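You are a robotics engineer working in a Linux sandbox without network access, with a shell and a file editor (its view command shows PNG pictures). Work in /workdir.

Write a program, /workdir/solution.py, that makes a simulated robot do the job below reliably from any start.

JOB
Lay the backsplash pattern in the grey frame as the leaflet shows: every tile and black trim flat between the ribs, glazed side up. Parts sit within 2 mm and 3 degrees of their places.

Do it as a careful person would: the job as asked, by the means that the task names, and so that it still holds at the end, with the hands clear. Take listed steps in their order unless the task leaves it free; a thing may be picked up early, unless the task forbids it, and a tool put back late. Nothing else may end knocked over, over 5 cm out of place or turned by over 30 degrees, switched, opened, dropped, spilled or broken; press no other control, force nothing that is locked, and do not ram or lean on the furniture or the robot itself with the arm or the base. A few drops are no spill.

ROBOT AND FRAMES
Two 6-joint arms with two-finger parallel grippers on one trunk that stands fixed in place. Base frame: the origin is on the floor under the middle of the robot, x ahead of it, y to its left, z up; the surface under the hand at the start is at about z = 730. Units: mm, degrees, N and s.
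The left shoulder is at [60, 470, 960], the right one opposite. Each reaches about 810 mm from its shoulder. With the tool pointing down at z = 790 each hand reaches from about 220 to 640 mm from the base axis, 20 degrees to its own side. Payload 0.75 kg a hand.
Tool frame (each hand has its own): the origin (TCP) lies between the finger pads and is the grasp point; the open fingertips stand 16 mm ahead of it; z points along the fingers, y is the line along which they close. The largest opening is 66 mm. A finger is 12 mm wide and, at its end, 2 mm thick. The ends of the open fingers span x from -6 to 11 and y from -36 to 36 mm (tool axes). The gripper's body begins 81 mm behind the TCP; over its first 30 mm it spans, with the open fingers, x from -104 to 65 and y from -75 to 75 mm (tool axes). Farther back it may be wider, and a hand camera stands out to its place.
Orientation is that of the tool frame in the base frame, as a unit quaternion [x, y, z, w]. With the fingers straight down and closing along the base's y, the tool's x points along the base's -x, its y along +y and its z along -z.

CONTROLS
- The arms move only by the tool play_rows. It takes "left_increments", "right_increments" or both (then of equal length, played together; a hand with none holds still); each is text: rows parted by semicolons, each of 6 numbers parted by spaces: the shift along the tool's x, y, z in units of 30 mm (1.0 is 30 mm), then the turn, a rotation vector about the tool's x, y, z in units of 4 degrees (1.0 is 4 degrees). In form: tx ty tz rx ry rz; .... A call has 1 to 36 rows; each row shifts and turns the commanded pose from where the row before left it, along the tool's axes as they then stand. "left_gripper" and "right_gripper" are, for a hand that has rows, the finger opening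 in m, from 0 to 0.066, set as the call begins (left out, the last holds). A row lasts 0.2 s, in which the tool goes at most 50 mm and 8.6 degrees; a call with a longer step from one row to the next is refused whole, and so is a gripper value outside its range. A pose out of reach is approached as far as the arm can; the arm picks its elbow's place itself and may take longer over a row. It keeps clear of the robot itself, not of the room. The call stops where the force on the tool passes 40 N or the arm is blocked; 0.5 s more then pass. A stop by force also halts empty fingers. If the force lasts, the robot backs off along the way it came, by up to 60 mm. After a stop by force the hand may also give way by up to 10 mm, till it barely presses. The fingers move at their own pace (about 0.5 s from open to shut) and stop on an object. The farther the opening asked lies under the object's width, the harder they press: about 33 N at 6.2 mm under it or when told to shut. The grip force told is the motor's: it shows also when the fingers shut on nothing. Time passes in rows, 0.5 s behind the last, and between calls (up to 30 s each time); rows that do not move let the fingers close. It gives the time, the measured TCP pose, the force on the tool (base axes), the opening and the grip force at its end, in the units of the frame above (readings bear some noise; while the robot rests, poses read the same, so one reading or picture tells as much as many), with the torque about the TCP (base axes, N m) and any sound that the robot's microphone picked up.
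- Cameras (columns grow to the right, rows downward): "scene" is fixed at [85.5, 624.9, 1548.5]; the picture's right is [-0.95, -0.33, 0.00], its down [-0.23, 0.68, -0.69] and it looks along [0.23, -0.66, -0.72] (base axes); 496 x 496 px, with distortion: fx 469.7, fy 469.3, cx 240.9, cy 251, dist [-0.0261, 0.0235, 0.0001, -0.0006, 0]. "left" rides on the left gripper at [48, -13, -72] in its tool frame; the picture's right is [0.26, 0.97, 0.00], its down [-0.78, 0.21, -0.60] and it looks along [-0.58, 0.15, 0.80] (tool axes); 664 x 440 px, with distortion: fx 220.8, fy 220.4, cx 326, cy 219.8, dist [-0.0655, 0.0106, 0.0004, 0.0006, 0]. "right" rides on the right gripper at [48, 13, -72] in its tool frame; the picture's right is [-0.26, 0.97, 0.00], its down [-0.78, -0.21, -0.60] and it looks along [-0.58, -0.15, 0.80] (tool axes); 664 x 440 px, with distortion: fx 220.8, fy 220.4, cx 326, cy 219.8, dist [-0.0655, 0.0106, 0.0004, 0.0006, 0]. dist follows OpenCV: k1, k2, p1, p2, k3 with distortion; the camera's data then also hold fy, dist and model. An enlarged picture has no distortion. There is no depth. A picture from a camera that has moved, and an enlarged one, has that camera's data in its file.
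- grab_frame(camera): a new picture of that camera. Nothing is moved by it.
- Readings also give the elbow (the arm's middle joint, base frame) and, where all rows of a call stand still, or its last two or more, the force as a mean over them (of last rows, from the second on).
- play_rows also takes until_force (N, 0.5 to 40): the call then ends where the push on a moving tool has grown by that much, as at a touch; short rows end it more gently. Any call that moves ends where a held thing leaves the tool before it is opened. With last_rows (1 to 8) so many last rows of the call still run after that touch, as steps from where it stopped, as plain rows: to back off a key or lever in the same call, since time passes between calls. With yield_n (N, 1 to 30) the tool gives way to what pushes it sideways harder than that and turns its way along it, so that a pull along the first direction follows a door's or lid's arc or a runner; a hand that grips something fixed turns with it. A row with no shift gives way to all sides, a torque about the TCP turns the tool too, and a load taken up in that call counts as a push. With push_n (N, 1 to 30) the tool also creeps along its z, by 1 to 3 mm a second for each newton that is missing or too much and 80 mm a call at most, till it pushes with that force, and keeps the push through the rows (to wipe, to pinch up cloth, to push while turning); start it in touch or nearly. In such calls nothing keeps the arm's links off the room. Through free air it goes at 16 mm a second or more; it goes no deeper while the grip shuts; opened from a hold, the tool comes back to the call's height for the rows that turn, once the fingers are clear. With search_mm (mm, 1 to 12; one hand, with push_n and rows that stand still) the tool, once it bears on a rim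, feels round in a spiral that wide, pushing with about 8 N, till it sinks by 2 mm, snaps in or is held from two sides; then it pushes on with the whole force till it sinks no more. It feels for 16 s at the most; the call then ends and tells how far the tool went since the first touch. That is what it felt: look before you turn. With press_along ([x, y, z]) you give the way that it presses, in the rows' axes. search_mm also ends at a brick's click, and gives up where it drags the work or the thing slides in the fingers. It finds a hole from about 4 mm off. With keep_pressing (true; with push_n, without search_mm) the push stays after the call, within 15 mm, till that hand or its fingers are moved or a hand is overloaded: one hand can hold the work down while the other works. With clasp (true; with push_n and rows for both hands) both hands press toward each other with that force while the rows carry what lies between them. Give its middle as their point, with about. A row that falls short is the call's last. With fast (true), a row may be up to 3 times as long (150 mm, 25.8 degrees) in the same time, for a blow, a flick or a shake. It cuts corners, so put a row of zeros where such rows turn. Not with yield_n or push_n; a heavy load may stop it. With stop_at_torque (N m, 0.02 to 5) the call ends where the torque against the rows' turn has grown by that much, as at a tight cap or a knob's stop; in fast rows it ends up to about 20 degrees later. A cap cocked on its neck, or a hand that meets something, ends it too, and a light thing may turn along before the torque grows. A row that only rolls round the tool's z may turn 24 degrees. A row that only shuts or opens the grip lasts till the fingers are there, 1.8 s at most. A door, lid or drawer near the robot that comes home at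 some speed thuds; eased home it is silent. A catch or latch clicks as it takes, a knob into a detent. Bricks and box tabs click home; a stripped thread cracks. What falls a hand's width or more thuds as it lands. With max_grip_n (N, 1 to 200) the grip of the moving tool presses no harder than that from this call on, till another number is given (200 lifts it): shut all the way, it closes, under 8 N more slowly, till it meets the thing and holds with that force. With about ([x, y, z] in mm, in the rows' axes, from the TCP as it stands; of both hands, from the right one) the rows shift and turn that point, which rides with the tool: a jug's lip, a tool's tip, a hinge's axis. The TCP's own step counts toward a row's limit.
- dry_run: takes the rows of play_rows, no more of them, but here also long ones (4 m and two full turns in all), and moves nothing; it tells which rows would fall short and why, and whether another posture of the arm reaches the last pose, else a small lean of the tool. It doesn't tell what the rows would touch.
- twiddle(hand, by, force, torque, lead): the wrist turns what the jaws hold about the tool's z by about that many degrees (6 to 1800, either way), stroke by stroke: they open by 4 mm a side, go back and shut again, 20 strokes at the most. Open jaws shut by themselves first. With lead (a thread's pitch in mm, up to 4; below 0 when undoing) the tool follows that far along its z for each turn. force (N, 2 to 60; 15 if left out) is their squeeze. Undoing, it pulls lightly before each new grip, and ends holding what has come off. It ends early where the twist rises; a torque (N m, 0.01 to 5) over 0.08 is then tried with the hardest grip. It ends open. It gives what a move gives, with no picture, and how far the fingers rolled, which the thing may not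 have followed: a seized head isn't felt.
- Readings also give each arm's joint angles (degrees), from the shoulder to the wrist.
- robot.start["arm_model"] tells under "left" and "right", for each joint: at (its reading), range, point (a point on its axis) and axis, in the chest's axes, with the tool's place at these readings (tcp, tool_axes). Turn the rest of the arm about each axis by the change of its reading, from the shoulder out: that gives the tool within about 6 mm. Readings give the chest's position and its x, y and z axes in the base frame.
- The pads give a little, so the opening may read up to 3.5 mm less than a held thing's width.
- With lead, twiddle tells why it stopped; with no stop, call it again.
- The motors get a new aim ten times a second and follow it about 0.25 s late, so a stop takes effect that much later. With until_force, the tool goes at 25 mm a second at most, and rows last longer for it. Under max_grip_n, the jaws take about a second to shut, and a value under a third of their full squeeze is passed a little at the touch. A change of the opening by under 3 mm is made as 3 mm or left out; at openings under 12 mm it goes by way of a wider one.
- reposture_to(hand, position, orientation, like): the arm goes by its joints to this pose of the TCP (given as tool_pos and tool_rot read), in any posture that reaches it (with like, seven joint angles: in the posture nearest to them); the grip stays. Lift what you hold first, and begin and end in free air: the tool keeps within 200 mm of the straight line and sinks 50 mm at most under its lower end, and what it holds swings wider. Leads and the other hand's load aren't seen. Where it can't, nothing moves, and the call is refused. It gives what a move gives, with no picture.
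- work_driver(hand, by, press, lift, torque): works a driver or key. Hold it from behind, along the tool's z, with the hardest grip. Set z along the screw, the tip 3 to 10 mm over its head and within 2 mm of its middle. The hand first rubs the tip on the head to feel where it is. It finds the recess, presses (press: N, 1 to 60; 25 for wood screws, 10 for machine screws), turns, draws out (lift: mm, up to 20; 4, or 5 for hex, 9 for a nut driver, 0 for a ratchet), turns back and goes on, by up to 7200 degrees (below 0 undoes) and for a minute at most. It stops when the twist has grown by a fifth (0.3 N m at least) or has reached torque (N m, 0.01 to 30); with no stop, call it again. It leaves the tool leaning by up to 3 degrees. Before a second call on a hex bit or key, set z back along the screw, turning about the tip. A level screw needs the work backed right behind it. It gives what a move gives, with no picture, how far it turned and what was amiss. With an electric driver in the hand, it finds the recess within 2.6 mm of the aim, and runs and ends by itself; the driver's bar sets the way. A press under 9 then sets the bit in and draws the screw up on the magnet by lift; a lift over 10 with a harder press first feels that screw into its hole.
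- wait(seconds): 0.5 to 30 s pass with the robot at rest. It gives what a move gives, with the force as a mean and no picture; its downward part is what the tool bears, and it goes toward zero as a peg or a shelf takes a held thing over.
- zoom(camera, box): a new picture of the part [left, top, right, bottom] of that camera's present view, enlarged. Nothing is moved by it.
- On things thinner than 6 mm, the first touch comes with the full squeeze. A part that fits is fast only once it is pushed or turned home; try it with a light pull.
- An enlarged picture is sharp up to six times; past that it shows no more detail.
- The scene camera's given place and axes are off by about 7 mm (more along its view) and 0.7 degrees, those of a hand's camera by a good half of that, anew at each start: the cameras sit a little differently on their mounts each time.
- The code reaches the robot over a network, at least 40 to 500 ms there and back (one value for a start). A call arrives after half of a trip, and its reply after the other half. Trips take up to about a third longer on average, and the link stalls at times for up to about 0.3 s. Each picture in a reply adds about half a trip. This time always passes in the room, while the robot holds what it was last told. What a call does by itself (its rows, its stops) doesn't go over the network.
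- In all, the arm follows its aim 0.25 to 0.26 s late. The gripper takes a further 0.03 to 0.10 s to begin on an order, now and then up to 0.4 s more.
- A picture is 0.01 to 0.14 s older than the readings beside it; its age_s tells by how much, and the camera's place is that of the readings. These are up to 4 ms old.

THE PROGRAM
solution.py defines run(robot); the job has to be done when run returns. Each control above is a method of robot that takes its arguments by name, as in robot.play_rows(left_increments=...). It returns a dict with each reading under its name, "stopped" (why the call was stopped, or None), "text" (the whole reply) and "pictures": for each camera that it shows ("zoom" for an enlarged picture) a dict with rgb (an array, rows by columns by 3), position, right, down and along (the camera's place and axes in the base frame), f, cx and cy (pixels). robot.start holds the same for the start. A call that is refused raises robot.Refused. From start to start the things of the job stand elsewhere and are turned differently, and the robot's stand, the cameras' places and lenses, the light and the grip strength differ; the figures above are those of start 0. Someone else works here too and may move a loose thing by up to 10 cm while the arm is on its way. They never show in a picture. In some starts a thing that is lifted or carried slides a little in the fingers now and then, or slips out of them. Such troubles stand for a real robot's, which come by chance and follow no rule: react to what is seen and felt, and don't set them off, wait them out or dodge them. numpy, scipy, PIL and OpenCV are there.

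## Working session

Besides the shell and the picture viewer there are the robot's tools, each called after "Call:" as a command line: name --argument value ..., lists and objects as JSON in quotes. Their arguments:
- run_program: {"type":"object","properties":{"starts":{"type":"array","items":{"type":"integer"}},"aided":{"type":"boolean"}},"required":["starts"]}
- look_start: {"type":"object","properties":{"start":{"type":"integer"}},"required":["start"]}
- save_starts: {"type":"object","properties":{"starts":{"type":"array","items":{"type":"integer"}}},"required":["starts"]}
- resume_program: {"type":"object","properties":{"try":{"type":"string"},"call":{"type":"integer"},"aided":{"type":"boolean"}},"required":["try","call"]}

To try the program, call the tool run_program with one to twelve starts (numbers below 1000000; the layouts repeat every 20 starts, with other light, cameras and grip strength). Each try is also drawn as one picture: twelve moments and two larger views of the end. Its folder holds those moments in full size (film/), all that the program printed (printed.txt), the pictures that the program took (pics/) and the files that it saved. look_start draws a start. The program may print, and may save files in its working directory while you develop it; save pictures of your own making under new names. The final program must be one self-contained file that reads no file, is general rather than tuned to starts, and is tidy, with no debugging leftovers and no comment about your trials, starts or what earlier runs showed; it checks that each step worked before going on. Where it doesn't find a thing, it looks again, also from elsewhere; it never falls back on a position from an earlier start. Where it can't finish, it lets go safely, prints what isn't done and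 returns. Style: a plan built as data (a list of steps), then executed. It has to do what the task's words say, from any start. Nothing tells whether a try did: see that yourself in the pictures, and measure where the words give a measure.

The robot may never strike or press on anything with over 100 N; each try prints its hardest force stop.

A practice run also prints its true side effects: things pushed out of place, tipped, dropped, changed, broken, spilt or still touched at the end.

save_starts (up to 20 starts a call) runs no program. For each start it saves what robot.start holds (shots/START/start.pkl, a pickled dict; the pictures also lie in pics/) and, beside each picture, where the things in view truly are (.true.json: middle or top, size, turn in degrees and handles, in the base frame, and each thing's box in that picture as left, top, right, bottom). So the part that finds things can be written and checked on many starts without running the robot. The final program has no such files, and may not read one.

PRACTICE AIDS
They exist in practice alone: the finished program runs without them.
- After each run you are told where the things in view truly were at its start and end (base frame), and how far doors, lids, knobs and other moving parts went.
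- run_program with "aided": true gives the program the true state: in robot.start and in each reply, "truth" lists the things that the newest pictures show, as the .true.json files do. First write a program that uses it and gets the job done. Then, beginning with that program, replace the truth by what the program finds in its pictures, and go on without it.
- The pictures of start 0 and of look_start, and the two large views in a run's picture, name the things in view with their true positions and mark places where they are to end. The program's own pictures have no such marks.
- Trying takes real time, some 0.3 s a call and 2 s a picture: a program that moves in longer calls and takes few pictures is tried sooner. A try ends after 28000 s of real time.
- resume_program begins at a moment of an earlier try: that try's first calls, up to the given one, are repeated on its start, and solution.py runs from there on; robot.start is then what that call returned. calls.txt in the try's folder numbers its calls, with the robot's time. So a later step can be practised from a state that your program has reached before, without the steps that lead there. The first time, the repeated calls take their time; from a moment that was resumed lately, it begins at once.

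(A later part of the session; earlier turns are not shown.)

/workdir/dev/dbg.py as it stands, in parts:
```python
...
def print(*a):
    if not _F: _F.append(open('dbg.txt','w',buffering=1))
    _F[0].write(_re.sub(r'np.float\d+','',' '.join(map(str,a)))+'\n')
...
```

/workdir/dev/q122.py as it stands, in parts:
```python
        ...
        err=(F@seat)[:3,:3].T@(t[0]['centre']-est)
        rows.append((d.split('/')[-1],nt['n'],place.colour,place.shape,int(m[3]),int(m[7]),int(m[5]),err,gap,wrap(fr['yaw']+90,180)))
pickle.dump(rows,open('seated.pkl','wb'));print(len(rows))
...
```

```bash
cd /workdir/dev; sed -n 140,280p src/30_view.py; cat src/47_frame.py src/40_world.py
```

```text
        seen = apply(pose, self.points)
        pixels = view.project(seen)
        tangents = view.project(apply(pose, self.points + 0.1 * self.directions)) - pixels
        normals = tangents[:, ::-1] * (-1, 1) / (norm(tangents, axis=1)[:, None] + 1e-12)
        visible = (seen[:, 2] > 15) & (norm(seen, axis=1) < 2.3 * view.focal) & ~view.at(self.hidden, pixels)
        return self.points[visible], pixels[visible], normals[visible]

    def strengths(self, view, pixels, normals, reach):
        return self.response(view.profiles(self.image, pixels, normals, reach + 3))[:, 6:-6]

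    def find(self, view, pose, reach):
        """The visible points' count, and for those found: the points, their pixels and the edges' normals."""
        points, pixels, normals = self.shown(view, pose)
        if not len(points):
            return 0, points, pixels, normals
        reach += round(2 * self.slop * view.focal / np.median(apply(pose, points)[:, 2]))
        strength = self.strengths(view, pixels, normals, reach)
        best = np.clip(strength.argmax(1), 1, strength.shape[1] - 2)
        before, peak, after = (strength[np.arange(len(best)), best + k] for k in (-1, 0, 1))
        offset = (best + 0.5 * (before - after) / np.minimum(before - 2 * peak + after, -1e-9)) / 2 - reach
        found = (peak > 1) & (peak >= before) & (peak >= after)
        return len(points), points[found], (pixels + offset[:, None] * normals)[found], normals[found]


def ridge_response(profiles):
    return -gaussian_filter1d(profiles - profiles.mean(1, keepdims=True), 1.6, axis=1, order=2) * 170


def falling_response(level):
    """The response to a drop by about this much, going outward."""
    return lambda profiles: -gaussian_filter1d(profiles, 1.6, axis=1, order=1) * 6 / level


@dataclass
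class Fit:
    """A model's pose in the camera's frame, what the picture tells about it, and how many edge points agree."""
    pose: np.ndarray
    information: np.ndarray
    agreeing: int
    visible: int

    @property
    def support(self):
        return self.agreeing / max(self.visible, 1)


def pixel_slopes(view, pose, points, normals):
    """By how many pixels these points of a model move along the normals for each part of a twist of the model."""
    seen = apply(pose, points)
    slopes = np.c_[normals, -(normals * seen[:, :2]).sum(1) / seen[:, 2]] * (view.focal / seen[:, 2:]) @ pose[:3, :3]
    return np.c_[slopes, np.radians(np.cross(points, slopes))]


def catch_edges(view, pose, prior, edge_sets, reach=20, count=1000):
    """The likeliest pose that puts a model's edges on strong ones in the picture, by a random search. It tells
    apart lines that lie too close together for a fit to choose between them."""
    scans = [(pixel_slopes(view, pose, points, normals), np.tanh(edges.strengths(view, pixels, normals, reach) / 4))
             for edges in edge_sets for points, pixels, normals in [edges.shown(view, pose)] if len(points)]
    if not scans:
        return pose
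    slopes, strengths = map(np.vstack, zip(*scans))
    random, root, best = np.random.default_rng(0), np.linalg.cholesky(prior), np.zeros((1, 6))
    for width, blur in ((1, 4), (0.6, 3), (0.35, 2), (0.2, 1.5), (0.1, 1), (0.05, 0.5)):
        trials = best[random.integers(len(best), size=count)] + random.normal(size=(count, 6)) * width
        columns = np.clip(np.round(2 * (trials @ (slopes @ root).T + reach)).astype(int), 0, 4 * reach)
        scores = gaussian_filter1d(strengths, blur, axis=1)[np.arange(len(slopes)), columns].sum(1)
        best = trials[np.argsort((trials ** 2).sum(1) / 2 - scores)[:20]]
    return pose @ motion(*root @ best[0])


def fit_edges(view, pose, prior, edge_sets, reaches, expected=None, swell=0.01):
    """Adjusts a model's pose to its edges. The prior is a covariance about the expected pose, in the model's frame.
    All edges together may seem to lie farther in or out than they do, by about swell pixels."""
    expected = pose if expected is None else expected
    stiffness, bias = block_diag(inv(prior), swell ** -2), 0.0
    for reach in reaches:
        counts, *marks = zip(*(edges.find(view, pose, reach) for edges in edge_sets))
        slops = np.repeat([edges.slop for edges in edge_sets], [len(points) for points in marks[0]])
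        points, pixels, normals = map(np.vstack, marks)
        for _ in range(4):
            seen = apply(pose, points)
            noise = np.hypot(1, 2 * slops * view.focal / seen[:, 2])
            misses = ((view.project(seen) - pixels) * normals).sum(1) + bias
            jacobian = np.c_[pixel_slopes(view, pose, points, normals), np.ones(len(points))]
            weighted = jacobian.T * (2 / (noise ** 2 + (6 * misses / reach) ** 2))
            information = weighted @ jacobian
            pull = weighted @ misses + stiffness @ np.r_[twist(inv(expected) @ pose), bias]
            change = -np.linalg.solve(information + stiffness, pull)
            pose, bias = pose @ motion(*change[:6]), bias + change[6]
    shared = np.outer(information[:6, 6], information[6, :6]) / (information + stiffness)[6, 6]
    agreeing = int((np.abs(misses) < noise * min(1.5, 0.5 * reaches[-1])).sum())
    return Fit(pose, information[:6, :6] - shared, agreeing, sum(counts))


def search(view, pose, prior, stages, seed=0, count=1500):
    """Random search, ever narrower, for the pose that puts each stage's weighted points on its image's high values."""
    random, root, best = np.random.default_rng(seed), np.linalg.cholesky(prior), np.zeros((1, 6))
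    for width, terms in stages:
        trials = best[random.integers(len(best), size=count)] + random.normal(size=(count, 6)) @ root.T * width
        turns = Rotation.from_rotvec(trials[:, 3:], degrees=True).as_matrix()
        scores = 0
        for image, points, weights in terms:
            placed = points @ turns.transpose(0, 2, 1) + trials[:, None, :3]
            scores = scores + (view.at(image, view.project(apply(pose, placed))) * weights).sum(1)
        best = trials[np.argsort(-scores)[:20]]
    return pose @ motion(*best[0])


def blurred(image, sigma):
    return cv2.GaussianBlur(image.astype(np.float32), (0, 0), sigma)


def contours(mask):
    return [contour[:, 0].astype(float) for contour in cv2.findContours(mask, cv2.RETR_LIST, cv2.CHAIN_APPROX_NONE)[0]]


def opened(mask, size):
    """The mask without what is thinner than this many pixels."""
    return cv2.morphologyEx(np.uint8(mask), cv2.MORPH_OPEN, np.ones((size, size), np.uint8))


def locate_fingers(view, level):
    """The tool frame as the camera truly sees it, from the outlines of the fingers, which are darker than the level."""
    outline = [TIP_OUTER + 28 * EDGE_OUTER, TIP_OUTER, TIP_NEAR, TIP_FAR, TIP_FAR + 30 * EDGE_FAR]
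    lines = []
    for sign in (1, -1):
        corners = on_finger(outline, sign, view.opening)[::sign]
        lines += zip(corners, corners[1:])
    points, directions = sample_lines(lines, 1.0, 0.6)
    outward = np.cross(directions, apply(inv(view.from_tool), np.zeros(3)) - points)
    outward /= norm(outward, axis=1)[:, None]
    dark = -np.tanh(3 * (view.light - np.log(level))) * (1 - view.outside)
    pairs, weights = np.vstack([points - outward, points + outward])[::3], np.repeat([1, -1], len(points))[::3]
    scale = view.focal / 220
    stages = [(width, [(blurred(dark, blur * scale), pairs, weights)]) for width, blur in ((1, 3), (0.4, 2), (0.15, 1))]
    prior = spread(5, 4, 5, 0.4, 0.4, 0.4)
    nominal = inv(camera_mount(view.arm.side))
    edges = Edges(points, directions, -view.rgb.mean(2), falling_response(20), view.outside > 0)
    return fit_edges(view, search(view, nominal, prior, stages), prior, [edges], (6, 4, 3, 3), nominal)


def frame_edges(view, pose, parts):
    """The ribs and the laid tiles' outlines, for the frame at about this pose in the camera."""
    laid = [replace(part, pose=inv(view.from_base) @ pose @ part.seat) for part in parts if part.place]
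    loose = [part.solid(view) for part in parts if not part.place]
    hidden = view.covered(loose)
    return [Edges(RIB_POINTS, RIB_DIRECTIONS, view.light, ridge_response,
                  view.covered(loose + [part.solid(view, 1.0) for part in laid]), slop=0.15),
            *(replace(edges, slop=0.5) for part in laid if not part.is_trim
              for edges in part_edges(view, part, pose @ part.seat, hidden, laid, part.seat))]


def rough_frame(view, pose, prior, parts, seed):
    """Finds the frame roughly: bluer than the board round it, with dark grooves along its ribs, and by its tiles."""
    hidden = view.covered([part.solid(view) for part in parts if not part.place])
    laid = [replace(part, pose=part.seat) for part in parts if part.place]
    warmth = colour_planes(view.shades)[..., 0]
    cool, warm = np.percentile(warmth[~hidden], (8, 60))
    coolness = np.tanh(((cool + warm) / 2 - warmth) * 8) * ~hidden
    inner, outer = (sample_lines(rectangle(FRAME_SIZE[0] + grow, FRAME_SIZE[1] + grow, z), 16, 4)[0]
                    for grow, z in ((-14, 0), (24, BOARD_Z - FLOOR_Z)))
    bare = RIB_POINTS[::3] - (0, 0, 3)
    for part in laid:
        bare = bare[~part.contains(bare, 3)]
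    middle = bare[::4]
    rim = (np.vstack([inner, middle, outer]), np.repeat([0.02, 0.01, -0.03], [len(inner), len(middle), len(outer)]))
    faces = {}
    for part in laid:
        spots = sample_lines(rectangle(*part.size[:2] - 8), 30.0, 3.0)[0]
        faces[part.colour] = [*faces.get(part.colour, []), *apply(part.pose, spots)]
    near_fingers = cv2.dilate(hidden.astype(np.uint8), np.ones((7, 7), np.uint8)) > 0
    stages = []
    for width, blur, share in ((1, 4, 0.3), (0.5, 4, 0.5), (0.25, 3, 1), (0.12, 2, 1), (0.06, 1.5, 1), (0.03, 1.2, 1)):
        grooves = np.clip(blurred(view.light, 2.5 * blur) - blurred(view.light, blur), -0.04, 0.04) * ~near_fingers
        glazes = [(blurred(view.glaze(colour)[..., 1] * ~hidden, blur), np.array(spots), 0.06)
                  for colour, spots in faces.items()]
        stages.append((width, [(blurred(coolness, blur), *rim), (grooves, bare, share), *glazes]))
    return search(view, pose, prior, stages, seed)


# How far from its expected pose the frame may show, since the joints' play changes with the arm's posture.
POSTURE_DOUBT = spread(4, 4, 3, 0.6, 0.6, 0.7)


def fit_frame_near(view, start, prior, parts, expected):
    """Fits the frame from within a few mm. A rib's lit side can pass for its crest, but lacks the dark foot."""
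    crests, *tiles = frame_edges(view, start, parts)
    feet = replace(crests, points=RIB_POINTS - (0, 0, RIB_HEIGHT), image=-view.light)
    start = catch_edges(view, start, POSTURE_DOUBT, [crests, feet, *tiles])
    return fit_edges(view, start, prior, frame_edges(view, start, parts), (3, 3, 3), expected)


def fit_frame(view, pose, prior, parts):
    """The frame's pose in the camera. Where its edges do not match at once, it is searched for."""
    best, wider = fit_frame_near(view, pose, prior + POSTURE_DOUBT / 10, parts, pose), prior + POSTURE_DOUBT
    for seed in range(4 if best.visible >= 60 else 0):
        if best.support > 0.75:
            break
        fit = fit_frame_near(view, rough_frame(view, pose, wider, parts, seed), wider, parts, pose)
        best = fit if fit.agreeing > 1.1 * best.agreeing else best
    return best


# The search for the frame begins in the middle of the space that both arms reach.
WORKSPACE = (480.0, 20.0, FLOOR_Z)


class Calibration:
    """A Kalman filter over the frame's pose and both arms' joint offsets and camera mounts."""

    def __init__(self, arms):
        self.arms = arms
        self.frame_state = np.array([*WORKSPACE, 0.0])
        self.doubt_all(70)

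    def doubt_all(self, shift):
        self.covariance = spread(shift, shift, 2, 5, *([2.0] * 6 + [0.1] * 3 + [0.3] * 3) * 2)

    @property
    def frame(self):
        return motion(*self.frame_state[:3], rz=self.frame_state[3])

    def adjust(self, change):
        self.frame_state += change[:4]
        for arm, part in zip(self.arms.values(), change[4:].reshape(2, 12)):
            arm.offsets += part[:6]
            arm.mount_error += part[6:]

    def loosen(self, shift, turn):
        """Allows that the frame has moved by about this much."""
        self.covariance[:4, :4] += spread(shift, shift, 0, turn)

    def predict(self, view):
        """The frame's pose in the camera, and its derivative by the filter's state."""
        pose, columns = view.from_base @ self.frame, []
        for change in np.eye(len(self.covariance)) * 0.01:
            self.adjust(change)
            columns.append(twist(inv(pose) @ view.from_base @ self.frame) / 0.01)
            self.adjust(-change)
        return pose, np.transpose(columns)

    def expect(self, view):
        pose, slopes = self.predict(view)
        return pose, slopes @ self.covariance @ slopes.T + spread(0.5, 0.5, 0.5, 0.1, 0.1, 0.1)

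    def update(self, view, fit):
        noise = inv(fit.information + 1e-4 * np.eye(6)) * 4 + spread(0.3, 0.3, 0.3, 0.07, 0.07, 0.07)
        total = np.zeros(len(self.covariance))
        for _ in range(3):
            pose, slopes = self.predict(view)
            gain = self.covariance @ slopes.T @ inv(slopes @ self.covariance @ slopes.T + noise)
            change = gain @ (twist(inv(pose) @ fit.pose) + slopes @ total) - total
            self.adjust(change)
            total += change
        self.covariance -= gain @ slopes @ self.covariance
        self.covariance = (self.covariance + self.covariance.T) / 2 + spread(0, 0, 0, 0, *([0.02] * 6 + [0] * 6) * 2)


# ---------------------------------------------------------------- the frame and the parts

def rib_lines():
    """The ribs' crests in the frame, in pieces one grid step long, and the four outer ribs."""
    pieces = set()
    for place in itertools.chain(*LEAFLET[:3]):
        length, width, _ = SIZES[place.shape]
        for start, end in rectangle(length + 3, width + 3):
            ends = apply(place.pose, np.linspace(start, end, 1 + round(norm(np.subtract(end, start)) / GRID)))
            ends = [(round(x), round(y), RIB_HEIGHT) for x, y, _ in ends]
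            pieces.update(tuple(sorted(pair)) for pair in zip(ends, ends[1:]))
    return sorted(pieces) + rectangle(*OUTER_RIBS, RIB_HEIGHT)


RIB_POINTS, RIB_DIRECTIONS = sample_lines(rib_lines(), 4.0, 3.0)


def over_frame(frame, points):
    return np.all(np.abs(apply(inv(frame), points)[..., :2]) < np.divide(FRAME_SIZE, 2), axis=-1)



def on_board(board, points, margin=0.0):
    """Whether points lie over the board, whose pose is that of the frame at first. Beyond its far end stands the
    leaflet, with tiles pictured on it. The margin keeps away from the other three edges."""
    ahead, aside = np.moveaxis((points - board[:3, 3])[..., :2], -1, 0)
    return (margin - BOARD_BEHIND < ahead) & (ahead < BOARD_AHEAD) & (np.abs(aside) < BOARD_ASIDE - 3 * margin)
```

```bash
cd /workdir/dev; grep -B22 -A3 "gap seated .0.58" ../runs/047_start2104/dbg.txt | cut -c1-150; grep -B24 -A3 "gap seated .0.79 0.06" ../runs/037_start2027/dbg.txt | cut -c1-150;  grep -B24 -A3 "gap seated .-0.15  0.09" ../runs/038_start2034/dbg.txt | cut -c1-150
```

```text
   held 48 61 moved [ 0.05 -0.01 -0.02 -0.08 -0.09 -0.11] 43.8
   frame left 90 103 moved [-0.03  0.44  0.01 -0.01 -0.11 -0.  ]
   gap seated [0.2  0.45 1.59]
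   frame left 181 192 moved [-0.05  0.3   0.13  0.02 -0.15 -0.04]
   locate square [((3.0), 84, 84, 0)] [-1.03  0.02 -0.08 -0.07 -1.01  0.32]
   SEAT white square tile at row 1, column 5 [1.12 0.14 0.5 ] [-1.   -0.01 -0.08 -0.07 -1.01  0.31] [0.54 0.42 0.5  0.82 0.48 0.52] TRUE [0. 0. 0.] ya
   STEP blue square tile at row 1, column 6 lay right 31/0/0/5.0 call 107 (array([-1, -1]), 21, 0, (3.5))
   part 84 84 moved [ 1.17  3.86  0.56  0.15 -1.1   0.38] 180.0
   part 84 84 moved [ 0.05  0.22 -0.08 -0.06 -0.11 -0.01] 149.0
   grasp miss [-1.48 -0.85  0.35 -0.03 -0.08  0.46]
   held 58 58 moved [-1.9   0.01  1.   -0.05 -0.13  0.45] 43.8
   held 57 58 moved [-0.14  0.02  0.15  0.01 -0.15  0.04] 43.8
   frame right 229 231 moved [ 7.79  2.38  0.9   0.08 -0.29  0.13]
   gap above [ 4.48  3.24 11.99]
   held 58 58 moved [-0.07  0.06  0.05  0.11 -0.04  0.1 ] 43.8
   frame right 181 211 moved [ 0.54  0.01 -0.05  0.   -0.14  0.08]
   gap landed [5.04 2.57 1.78] [ 0.17 -0.54  0.17] [-0.1  -0.65 -0.57  0.16 -0.21 -0.27]
   gap [3.06 1.06 1.82] aimed [ 2.04 -0.43  0.8 ] [-0.14 -0.25  0.39] [-0.32 -2.44  0.55  0.31 -0.39 -0.12]
   gap [1.52 0.15 1.75] aimed [ 0.06 -0.7   0.8 ] [-0.03 -0.16  0.37] [-0.3  -2.4   0.47 -0.4  -0.31  0.54]
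   gap [0.41 0.07 1.73] aimed [-0.7 -0.2  0.8] [ 0.03 -0.22  0.03] [-0.09 -2.22  0.11 -0.1  -0.2  -0.06]
   held 58 58 moved [-0.14  0.03  0.09  0.03  0.01  0.04] 43.8
   frame right 177 206 moved [ 0.02 -0.21 -0.24 -0.02 -0.11  0.01]
   gap seated [0.58 0.29 1.86]
   frame right 208 208 moved [ 0.16 -0.2  -0.54 -0.1  -0.32  0.06]
   locate square [((2.98), 84, 84, 0)] [ 1.94  0.51  2.11 -0.03 -7.42 -0.4 ]
   SEAT blue square tile at row 1, column 6 [2.42 0.63 4.96] [ 2.07  0.48  2.05 -0.03 -7.42 -0.39] [0.57 0.43 0.59 1.03 0.61 0.56] TRUE [3. 0. 3.] yaw
   SEAT white square tile at row 1, column 5 [0.96 0.47 0.51] [-0.79 -0.31  0.01 -0.06 -1.19  0.42] [0.58 0.43 0.48 0.8  0.46 0.58] TRUE [0. 0. 0.] ya
   STEP blue square tile at row 1, column 6 lay right 35/0/0/5.0 call 73 (array([-1, -1]), 21, 0, (3.5))
   part 84 84 moved [ 2.34 -1.03 -0.5   0.19 -0.91  0.32] 233.0
   part 84 84 moved [-0.26 -0.24 -0.12  0.01 -0.    0.1 ] 211.0
   grasp miss [-0.1   0.8  -0.02  0.14 -0.24 -0.03]
   held 57 57 moved [-0.05 -0.01  0.25  0.08  0.03  0.31] 43.7
   held 57 57 moved [ 0.04 -0.   -0.01  0.09 -0.05  0.11] 43.7
   frame right 151 195 moved [ 0.15 -0.7   0.16  0.03 -0.1  -0.07]
   gap above [3.4  3.03 9.26]
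   held 57 57 moved [-0.07  0.04 -0.06  0.02 -0.25  0.01] 43.7
   frame right 124 178 moved [ 3.07 -0.36  0.86  0.5   0.9   1.24]
   gap landed [-2.79  1.55  2.73] [-0.63 -1.51 -0.5 ] [-0.08 -0.35 -0.67 -0.51 -0.1   0.61]
   gap [-1.77  1.42  2.64] aimed [-1.5 -0.7  0.8] [-0.23 -0.47  0.58] [-0.53 -0.33 -0.81  1.17  0.22 -0.71]
   gap [-1.64  1.28  2.75] aimed [-1.5 -1.5  0. ] [-0.29 -0.32  0.77] [-0.53 -0.41 -0.16  0.64  0.14 -0.01]
   gap [-0.9   1.6   2.58] aimed [-1.5 -2.3 -0.8] [-0.03 -0.16  1.04] [-0.44 -0.51  0.27 -0.37 -0.11  1.19]
   gap [-1.5   0.56  2.67] aimed [-1.1 -3.1 -1.6] [ 0.13 -0.25  0.52] [-0.52 -2.05 -0.23 -0.03 -0.08  0.09]
   gap [-0.94  0.05  2.77] aimed [-1.5 -0.2  0.8] [ 0.13 -0.01 -0.04] [-0.19 -0.36 -0.52 -0.22 -0.15  0.21]
   held 57 57 moved [-0.11  0.04  0.26 -0.09 -1.52 -0.01] 43.7
   frame right 147 179 moved [-0.4  -0.3   0.14 -0.07  0.2  -0.38]
   gap seated [1.4  0.87 1.54]
   gap [0.65 0.22 2.19] aimed [-0.7 -0.2  0. ] [-0.13 -0.36  0.15] [-0.15 -0.49 -0.33  0.62 -0.17 -0.4 ]
   gap [0.63 0.11 2.21] aimed [-0.7 -0.2  0.8] [-0.18 -0.21  0.23] [-0.25 -2.46  0.1   0.28 -0.32  0.02]
   held 57 57 moved [ 0.   -0.    0.01 -0.06 -0.12 -0.03] 43.7
   frame right 152 183 moved [-0.18  0.    0.17 -0.04  0.21 -0.23]
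   gap seated [0.79 0.06 2.29]
   frame right 176 183 moved [-0.85 -0.06  0.12 -0.05  0.1  -0.32]
   locate square [((3.0), 84, 84, 0)] [ 1.06 -1.48  2.75  0.07 -8.21 -2.46]
   SEAT blue square tile at row 1, column 6 [2.54 2.36 6.19] [ 1.35 -1.4   2.89  0.08 -8.21 -2.39] [0.54 0.43 0.57 0.99 0.59 0.53] TRUE [ 5. -1.  3.] 
      found white square 0 [ 580.15 -361.71  753.95    0.01    0.01   87.17]
   locate square [((2.84), 84, 84, 0)] [-0.76 -0.06 -0.08  0.   -0.02 -0.07]
      found white square 0 [ 500.62 -362.61  753.92    0.03    0.    178.46]
   survey missing {} 20
checkpoint 1 call 39
   STEP blue square tile at row 1, column 4 lay right 31/0/0/5.0 call 39 (array([-1, -1]), 21, 0, (3.5))
   part 84 84 moved [ 4.08 -4.46  0.16  0.01 -0.89  0.26] 182.0
   part 84 84 moved [ 0.09 -0.16 -0.31 -0.19 -0.17 -0.03] 174.0
   grasp miss [ 1.08 -0.43 -0.49  0.05  0.23 -0.05]
   held 55 55 moved [-2.95  0.1   1.51  0.09  0.01  0.05] 44.0
   held 55 55 moved [-0.08  0.08  0.13  0.02 -0.16  0.11] 44.0
   frame right 184 197 moved [ 2.12 -2.2   1.46 -0.21 -0.4   0.07]
   gap above [3.65 3.76 8.99]
   held 56 56 moved [-0.41 -0.03  0.01  0.1  -0.17 -0.03] 44.0
   frame right 153 184 moved [ 0.5  -0.3   0.16 -0.1  -0.    0.2 ]
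   gap landed [3.45 3.43 2.64] [ 0.21 -0.69  0.27] [-0.19 -0.25 -0.14  0.22 -0.2  -0.06]
   gap [2.1  1.4  2.37] aimed [0.45 0.43 0.8 ] [ 0.03 -0.62  0.45] [-0.21 -2.01  0.31  0.55 -0.2  -0.13]
   gap [0.38 0.68 2.5 ] aimed [-0.7 -0.7  0. ] [ 0.47 -0.51  0.64] [-0.13 -1.59 -0.42  0.13  0.51  0.16]
   gap [-0.14  0.62  2.68] aimed [-0.2 -0.7 -0.8] [ 0.4  -0.3   0.35] [-0.18 -0.02 -1.31 -0.12  0.76  0.16]
   gap [-0.66  0.66  2.68] aimed [-0.34 -0.2   0.8 ] [ 0.33 -0.1   0.06] [-0.2  -0.23 -1.09 -0.34  0.5   0.15]
   gap [0.65 0.05 3.72] aimed [-0.86 -0.7   0.  ] [ 0.31 -0.42 -0.24] [-0.18 -0.38 -0.91 -0.06  0.04 -0.3 ]
   gap [0.01 0.3  2.76] aimed [-0.7 -0.2 -0.8] [ 0.27 -0.26 -0.16] [-0.2  -0.24 -0.76 -0.18  0.1  -0.07]
   held 56 56 moved [-0.13  0.01  0.11  0.06 -0.02  0.04] 44.0
   frame right 151 190 moved [ 0.27  0.02  0.18 -0.01  0.08  0.19]
   gap seated [-0.15  0.09  2.8 ]
   frame right 224 228 moved [-0.2  -0.12 -0.05 -0.   -0.19  0.1 ]
   locate square [((3.0), 84, 84, 0)] [ 2.66 -0.13  2.33 -0.01 -7.6  -1.32]
   SEAT blue square tile at row 1, column 4 [3.43 0.62 5.33] [ 2.72 -0.11  2.32 -0.   -7.6  -1.31] [0.56 0.43 0.6  1.03 0.63 0.54] TRUE [4. 0. 3.] yaw
```

```bash
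cd /workdir/dev; sed -i "s|rows.append((d.split('/')\[-1\],nt\['n'\],place.colour,place.shape,int(m\[3\]),int(m\[7\]),int(m\[5\]),err,gap,wrap(fr\['yaw'\]+90,180)))|H=np.array([re.search(r'\\\\[(.*)\\\\]',l)[1].split() for l in L[a+1:b] if l.startswith('   held')],float);Pm=np.array([re.search(r'\\\\[(.*)\\\\]',l)[1].split() for l in L[a+1:b] if l.startswith('   part')],float);rows.append((d.split('/')[-1],nt['n'],place.colour,place.shape,int(m[3]),int(m[7]),int(m[5]),err,gap,H[0][:3],H[1:].sum(0)[:3],Pm[0][:3],Pm[1][:3],m[2]))|" q122.py; python3 q122.py | tail -25 | cut -c1-200; cat > q123.py <<'EOF'
import pickle,numpy as np
np.set_printoptions(precision=2,suppress=True,linewidth=200)
R=pickle.load(open('seated.pkl','rb'))
for lo,hi in((0,10),(10,24),(24,40)):
  for sh in('square','long'):
    r=[x for x in R if lo<=x[4]<hi and x[3]==sh and abs(x[10][2])<1.5];e=np.array([x[7][0] for x in r]);h=np.array([x[9][0] for x in r]);h2=np.array([x[10][0] for x in r]);hz=np.array([x[9][2] for x in r])
    A=np.c_[np.ones(len(r)),h,hz,h2];c=np.linalg.lstsq(A,e,rcond=None)[0]
    print(lo,sh,len(r),'lifted jump',np.array([h.mean(),h.std(),hz.mean(),hz.std()]),'err',np.array([e.mean(),e.std()]),'coef',c,'resid',(e-A@c).std().round(2))
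EOF
python3 q123.py
```

```text
037_start2027 98 blue square 35 21 -1 [ 5.13 -0.07 -0.78] [0.79 0.06 2.29] [-0.05 -0.01  0.25] [-0.14  0.08  0.2 ] [ 2.34 -1.03 -0.5 ] [-0.26 -0.24 -0.12] right
038_start2034 61 blue square 31 21 -1 [ 5.07 -0.1  -1.29] [-0.15  0.09  2.8 ] [-2.95  0.1   1.51] [-0.62  0.06  0.25] [ 4.08 -4.46  0.16] [ 0.09 -0.16 -0.31] right
037_start2034 136 white square 27 13 -1 [ 4.42 -0.5  -1.73] [0.38 0.64 1.97] [-2.19  0.16  1.72] [-1.3   0.06 -2.4 ] [ 0.13 -0.03  0.02] [ 0.07 -0.34 -0.63] right
038_start2034 112 white square 27 13 -1 [ 3.87 -1.26 -1.73] [-1.07  0.4   2.97] [-2.76  0.09  1.43] [-0.77  0.2   0.7 ] [-1.19 -4.19 -0.88] [ 0.14 -0.07 -0.39] right
037_start2034 59 blue square 31 21 -1 [ 3.77 -0.42 -0.64] [0.15 0.41 2.15] [-3.25  0.09  1.96] [-0.55  0.04  0.29] [ 4.03 -3.98  0.2 ] [ 0.36 -0.17 -0.32] right
039_start2034 111 blue square 27 13 -1 [ 3.51 -1.29 -1.45] [-0.71  0.43  2.69] [-3.16  0.08  1.69] [-0.43  0.09  0.37] [ 2.15 -7.13 -2.57] [ 0.36 -0.25 -0.15] right
038_start2034 193 blue square 16 13 -1 [ 3.4  -0.34 -1.54] [-1.6   0.48  1.78] [-2.13  0.03  2.75] [-0.67  0.15 -1.53] [-6.21 -7.88 -1.93] [-0.08  0.05 -0.08] right
037_start2034 220 blue square 16 13 -1 [ 3.15 -0.51 -1.72] [0.65 0.65 1.96] [-2.98  0.19  2.38] [-0.47  0.13  0.65] [-8.58 -8.03 -2.16] [-0.39 -0.23  0.2 ] right
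038_start2034 373 yellow square 35 21 -1 [ 3.04 -0.61 -0.8 ] [-0.12 -0.62  2.31] [-2.93 -0.07  1.56] [-0.45  0.26  0.35] [-2.27 -3.89  0.08] [-0.05 -0.34 -0.39] right
037_start2024 91 blue square 35 21 -1 [ 2.83 -1.08 -0.17] [-2.91  1.07 -0.32] [0.08 0.35 0.43] [-0.19 -0.05  0.08] [ 1.28 -1.28 -0.1 ] [-0.11  0.09 -0.08] right
038_start2051 53 white square 22 17 -1 [ 2.76 -1.16 -1.91] [-2.9  -0.15  0.75] [-1.98 -0.12  1.53] [-0.81  0.14  0.35] [ 3.71 -3.57 -1.25] [ 0.38 -0.01 -0.36] right
038_start2027 448 yellow square 22 13 1 [ 2.36 -0.49 -0.52] [ 1.16  0.65 -0.24] [-1.4  -0.16 -0.49] [-0.39 -0.11  0.32] [1.74 2.09 0.18] [ 0.07  0.05 -0.08] left
047_start2104 129 blue square 31 21 -1 [ 2.34 -0.3  -0.35] [0.58 0.29 1.86] [-1.9   0.01  1.  ] [-0.35  0.11  0.29] [1.17 3.86 0.56] [ 0.05  0.22 -0.08] right
042_start2073 379 yellow square 16 13 1 [ 2.26  0.58 -0.07] [1.06 0.72 1.31] [ 1.57 -0.12 -0.56] [-0.58 -0.39  0.64] [-0.06  2.11  0.62] [ 0.07  0.12 -0.25] left
042_start2080 399 white long 31 13 -1 [ 2.26 -0.17 -0.43] [-1.87  0.31  1.65] [-0.09  0.07 -0.22] [-0.09  0.08 -3.11] [ 3.42  1.77 -2.08] [-1.45 -0.16 -0.09] left
036_start2010 267 blue square 0 10 1 [ 2.15 -0.45 -0.06] [0.78 1.18 1.38] [-0.88 -0.03 -0.54] [-0.05 -0.21  0.58] [-0.88  2.47  0.51] [ 0.16  0.14 -0.02] left
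038_start2034 296 blue square 22 10 1 [2.14 1.03 0.82] [0.89 0.52 1.5 ] [-0.9   0.23 -0.55] [-0.34 -0.23  0.15] [ 0.97  3.47 -0.06] [ 0.09  0.2  -0.09] left
037_start2027 70 white square 38 21 -1 [ 2.14 -0.25 -0.03] [-2.22  0.74 -1.46] [-0.91 -0.16 -0.45] [ 0.12 -0.08 -0.11] [ 0.36  3.27 -0.08] [-0.01 -0.03 -0.26] left
042_start2084 73 white square 38 21 -1 [2.11 1.06 0.3 ] [-2.19  1.05  0.21] [ 0.34  0.02 -0.2 ] [ 0.17 -0.03  0.12] [-3.42  1.73  0.35] [-0.16 -0.02 -0.39] left
047_start2101 232 blue square 16 13 -1 [2.11 0.13 0.79] [-2.31  0.27  1.45] [1.01 0.04 0.56] [-0.33 -0.08  0.34] [-0.95 -1.16  0.06] [-0.44  0.43  0.03] left
047_start2100 458 white long 31 13 -1 [2.08 0.59 0.9 ] [ 0.31  0.55 -0.68] [-0.02  0.17 -0.53] [-0.02  0.01  0.2 ] [-0.35 -1.66 -0.92] [-1.87 -0.11 -0.11] left
042_start2078 168 white square 22 13 -1 [ 2.07 -0.11 -0.46] [-1.27  0.03 -0.3 ] [ 0.04 -0.07 -0.35] [-0.26 -0.06  0.21] [0.17 0.52 0.7 ] [-0.04  0.1  -0.15] left
039_start2058 478 white long 31 13 -1 [ 2.07 -0.66  0.15] [-0.68  0.8  -0.93] [ 0.62  0.03 -0.15] [-0.02  0.07  0.04] [1.08 3.59 0.32] [-1.89 -0.25  0.26] left
042_start2090 195 blue square 0 10 1 [ 2.06 -0.15  0.3 ] [ 0.78 -0.12  1.02] [-1.69 -0.08 -0.03] [-0.06  0.08  0.19] [-0.35  0.4  -0.15] [-0.23 -0.12  0.03] left
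039_start2067 83 white square 38 21 -1 [2.06 0.68 0.01] [-2.14  0.67  0.5 ] [ 0.33 -0.1  -0.04] [ 0.   -0.06  0.08] [-4.02 -0.18  0.23] [-0.5   0.16  0.  ] left
0 square 201 lifted jump [-0.07  0.52  0.2   0.47] err [0.3  0.56] coef [ 0.27 -0.58 -0.12 -0.99] resid 0.45
0 long 343 lifted jump [ 0.2   0.74 -0.21  0.4 ] err [0.1  0.65] coef [ 0.12 -0.41 -0.09 -0.61] resid 0.6
10 square 118 lifted jump [0.34 0.81 0.09 0.83] err [0.74 0.71] coef [ 0.57 -0.35 -0.05 -1.94] resid 0.54
10 long 52 lifted jump [ 0.03  0.74 -0.13  0.46] err [-0.08  0.87] coef [ 0.42 -0.56 -0.08 -0.9 ] resid 0.57
24 square 89 lifted jump [0.18 1.04 0.21 0.59] err [0.98 1.11] coef [ 0.96 -0.64 -0.05 -1.16] resid 0.8
24 long 57 lifted jump [-0.08  0.68 -0.28  0.78] err [0.72 0.72] coef [ 0.75 -0.08 -0.11 -1.26] resid 0.61
```

```bash
cd /workdir; ls; ls dev | head -150; wc -l dev/src/*; ls runs | tail -30
```

```text
dev
pics
runs
shots
solution.py
start0
v
a1.py
a2.py
a3.py
a4.py
a5.py
a6.py
a7.py
a8.py
a9.py
bad_1008.pkl
bad_ring_1.pkl
bad_ring_2.pkl
bad_tile_1.pkl
bad_tile_2.pkl
bad_trim_1.pkl
bad_trim_2.pkl
base0.py
c1.py
calibs.pkl
core.py
cov.py
cov2.py
cov3.py
cov4.py
dbg.py
dig.py
dl.py
do.py
e1.py
e10.py
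e2.py
e20.py
e21.py
e3.py
e30.py
e31.py
e32.py
e4.py
e40.py
e41.py
e5.py
e50.py
e6.py
e7.py
e8.py
e9.py
ed.py
ends.py
fin.py
final_preview.py
final_v1.py
final_v2.py
grey.py
k1.py
kin0.py
lib0.py
mk.sh
mkworlds.py
mont.py
q1.py
q10.py
q100.py
q101.py
q102.py
q11.py
q110.py
q111.py
q112.py
q113.py
q114.py
q115.py
q116.py
q117.py
q118.py
q119.py
q12.py
q120.py
q121.py
q122.py
q123.py
q13.py
q14.py
q15.py
q16.py
q17.py
q18.py
q19.py
q2.py
q20.py
q21.py
q22.py
q23.py
q24.py
q25.py
q3.py
q30.py
q31.py
q32.py
q33.py
q4.py
q40.py
q41.py
q5.py
q50.py
q51.py
q52.py
q53.py
q54.py
q55.py
q56.py
q57.py
q58.py
q59.py
q6.py
q60.py
q61.py
q62.py
q63.py
q64.py
q65.py
q66.py
q67.py
q68.py
q69.py
q7.py
q70.py
q71.py
q72.py
q73.py
q74.py
q8.py
q80.py
q81.py
q82.py
q83.py
q84.py
q85.py
q86.py
q87.py
q88.py
q89.py
q9.py
q90.py
q91.py
q92.py
q93.py
q94.py
q95.py
q96.py
q97.py
    18 dev/src/00_head.py
    72 dev/src/10_geom.py
    62 dev/src/15_job.py
   234 dev/src/20_arm.py
   279 dev/src/30_view.py
    30 dev/src/40_world.py
   267 dev/src/45_parts.py
   117 dev/src/47_frame.py
   436 dev/src/50_plan.py
   231 dev/src/60_cell.py
   302 dev/src/70_hand.py
    65 dev/src/80_run.py
  2113 total
042_start2088
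042_start2090
043_start1012
043_start1013
043_start1014
043_start1015
043_start1016
043_start1017
043_start1018
043_start1019
043_start1020
043_start1021
043_start1022
043_start1023
044_start2091
044_start2094
045_start1022
046_start1022
047_start2095
047_start2096
047_start2097
047_start2098
047_start2099
047_start2100
047_start2101
047_start2102
047_start2103
047_start2104
047_start2105
047_start2106
```

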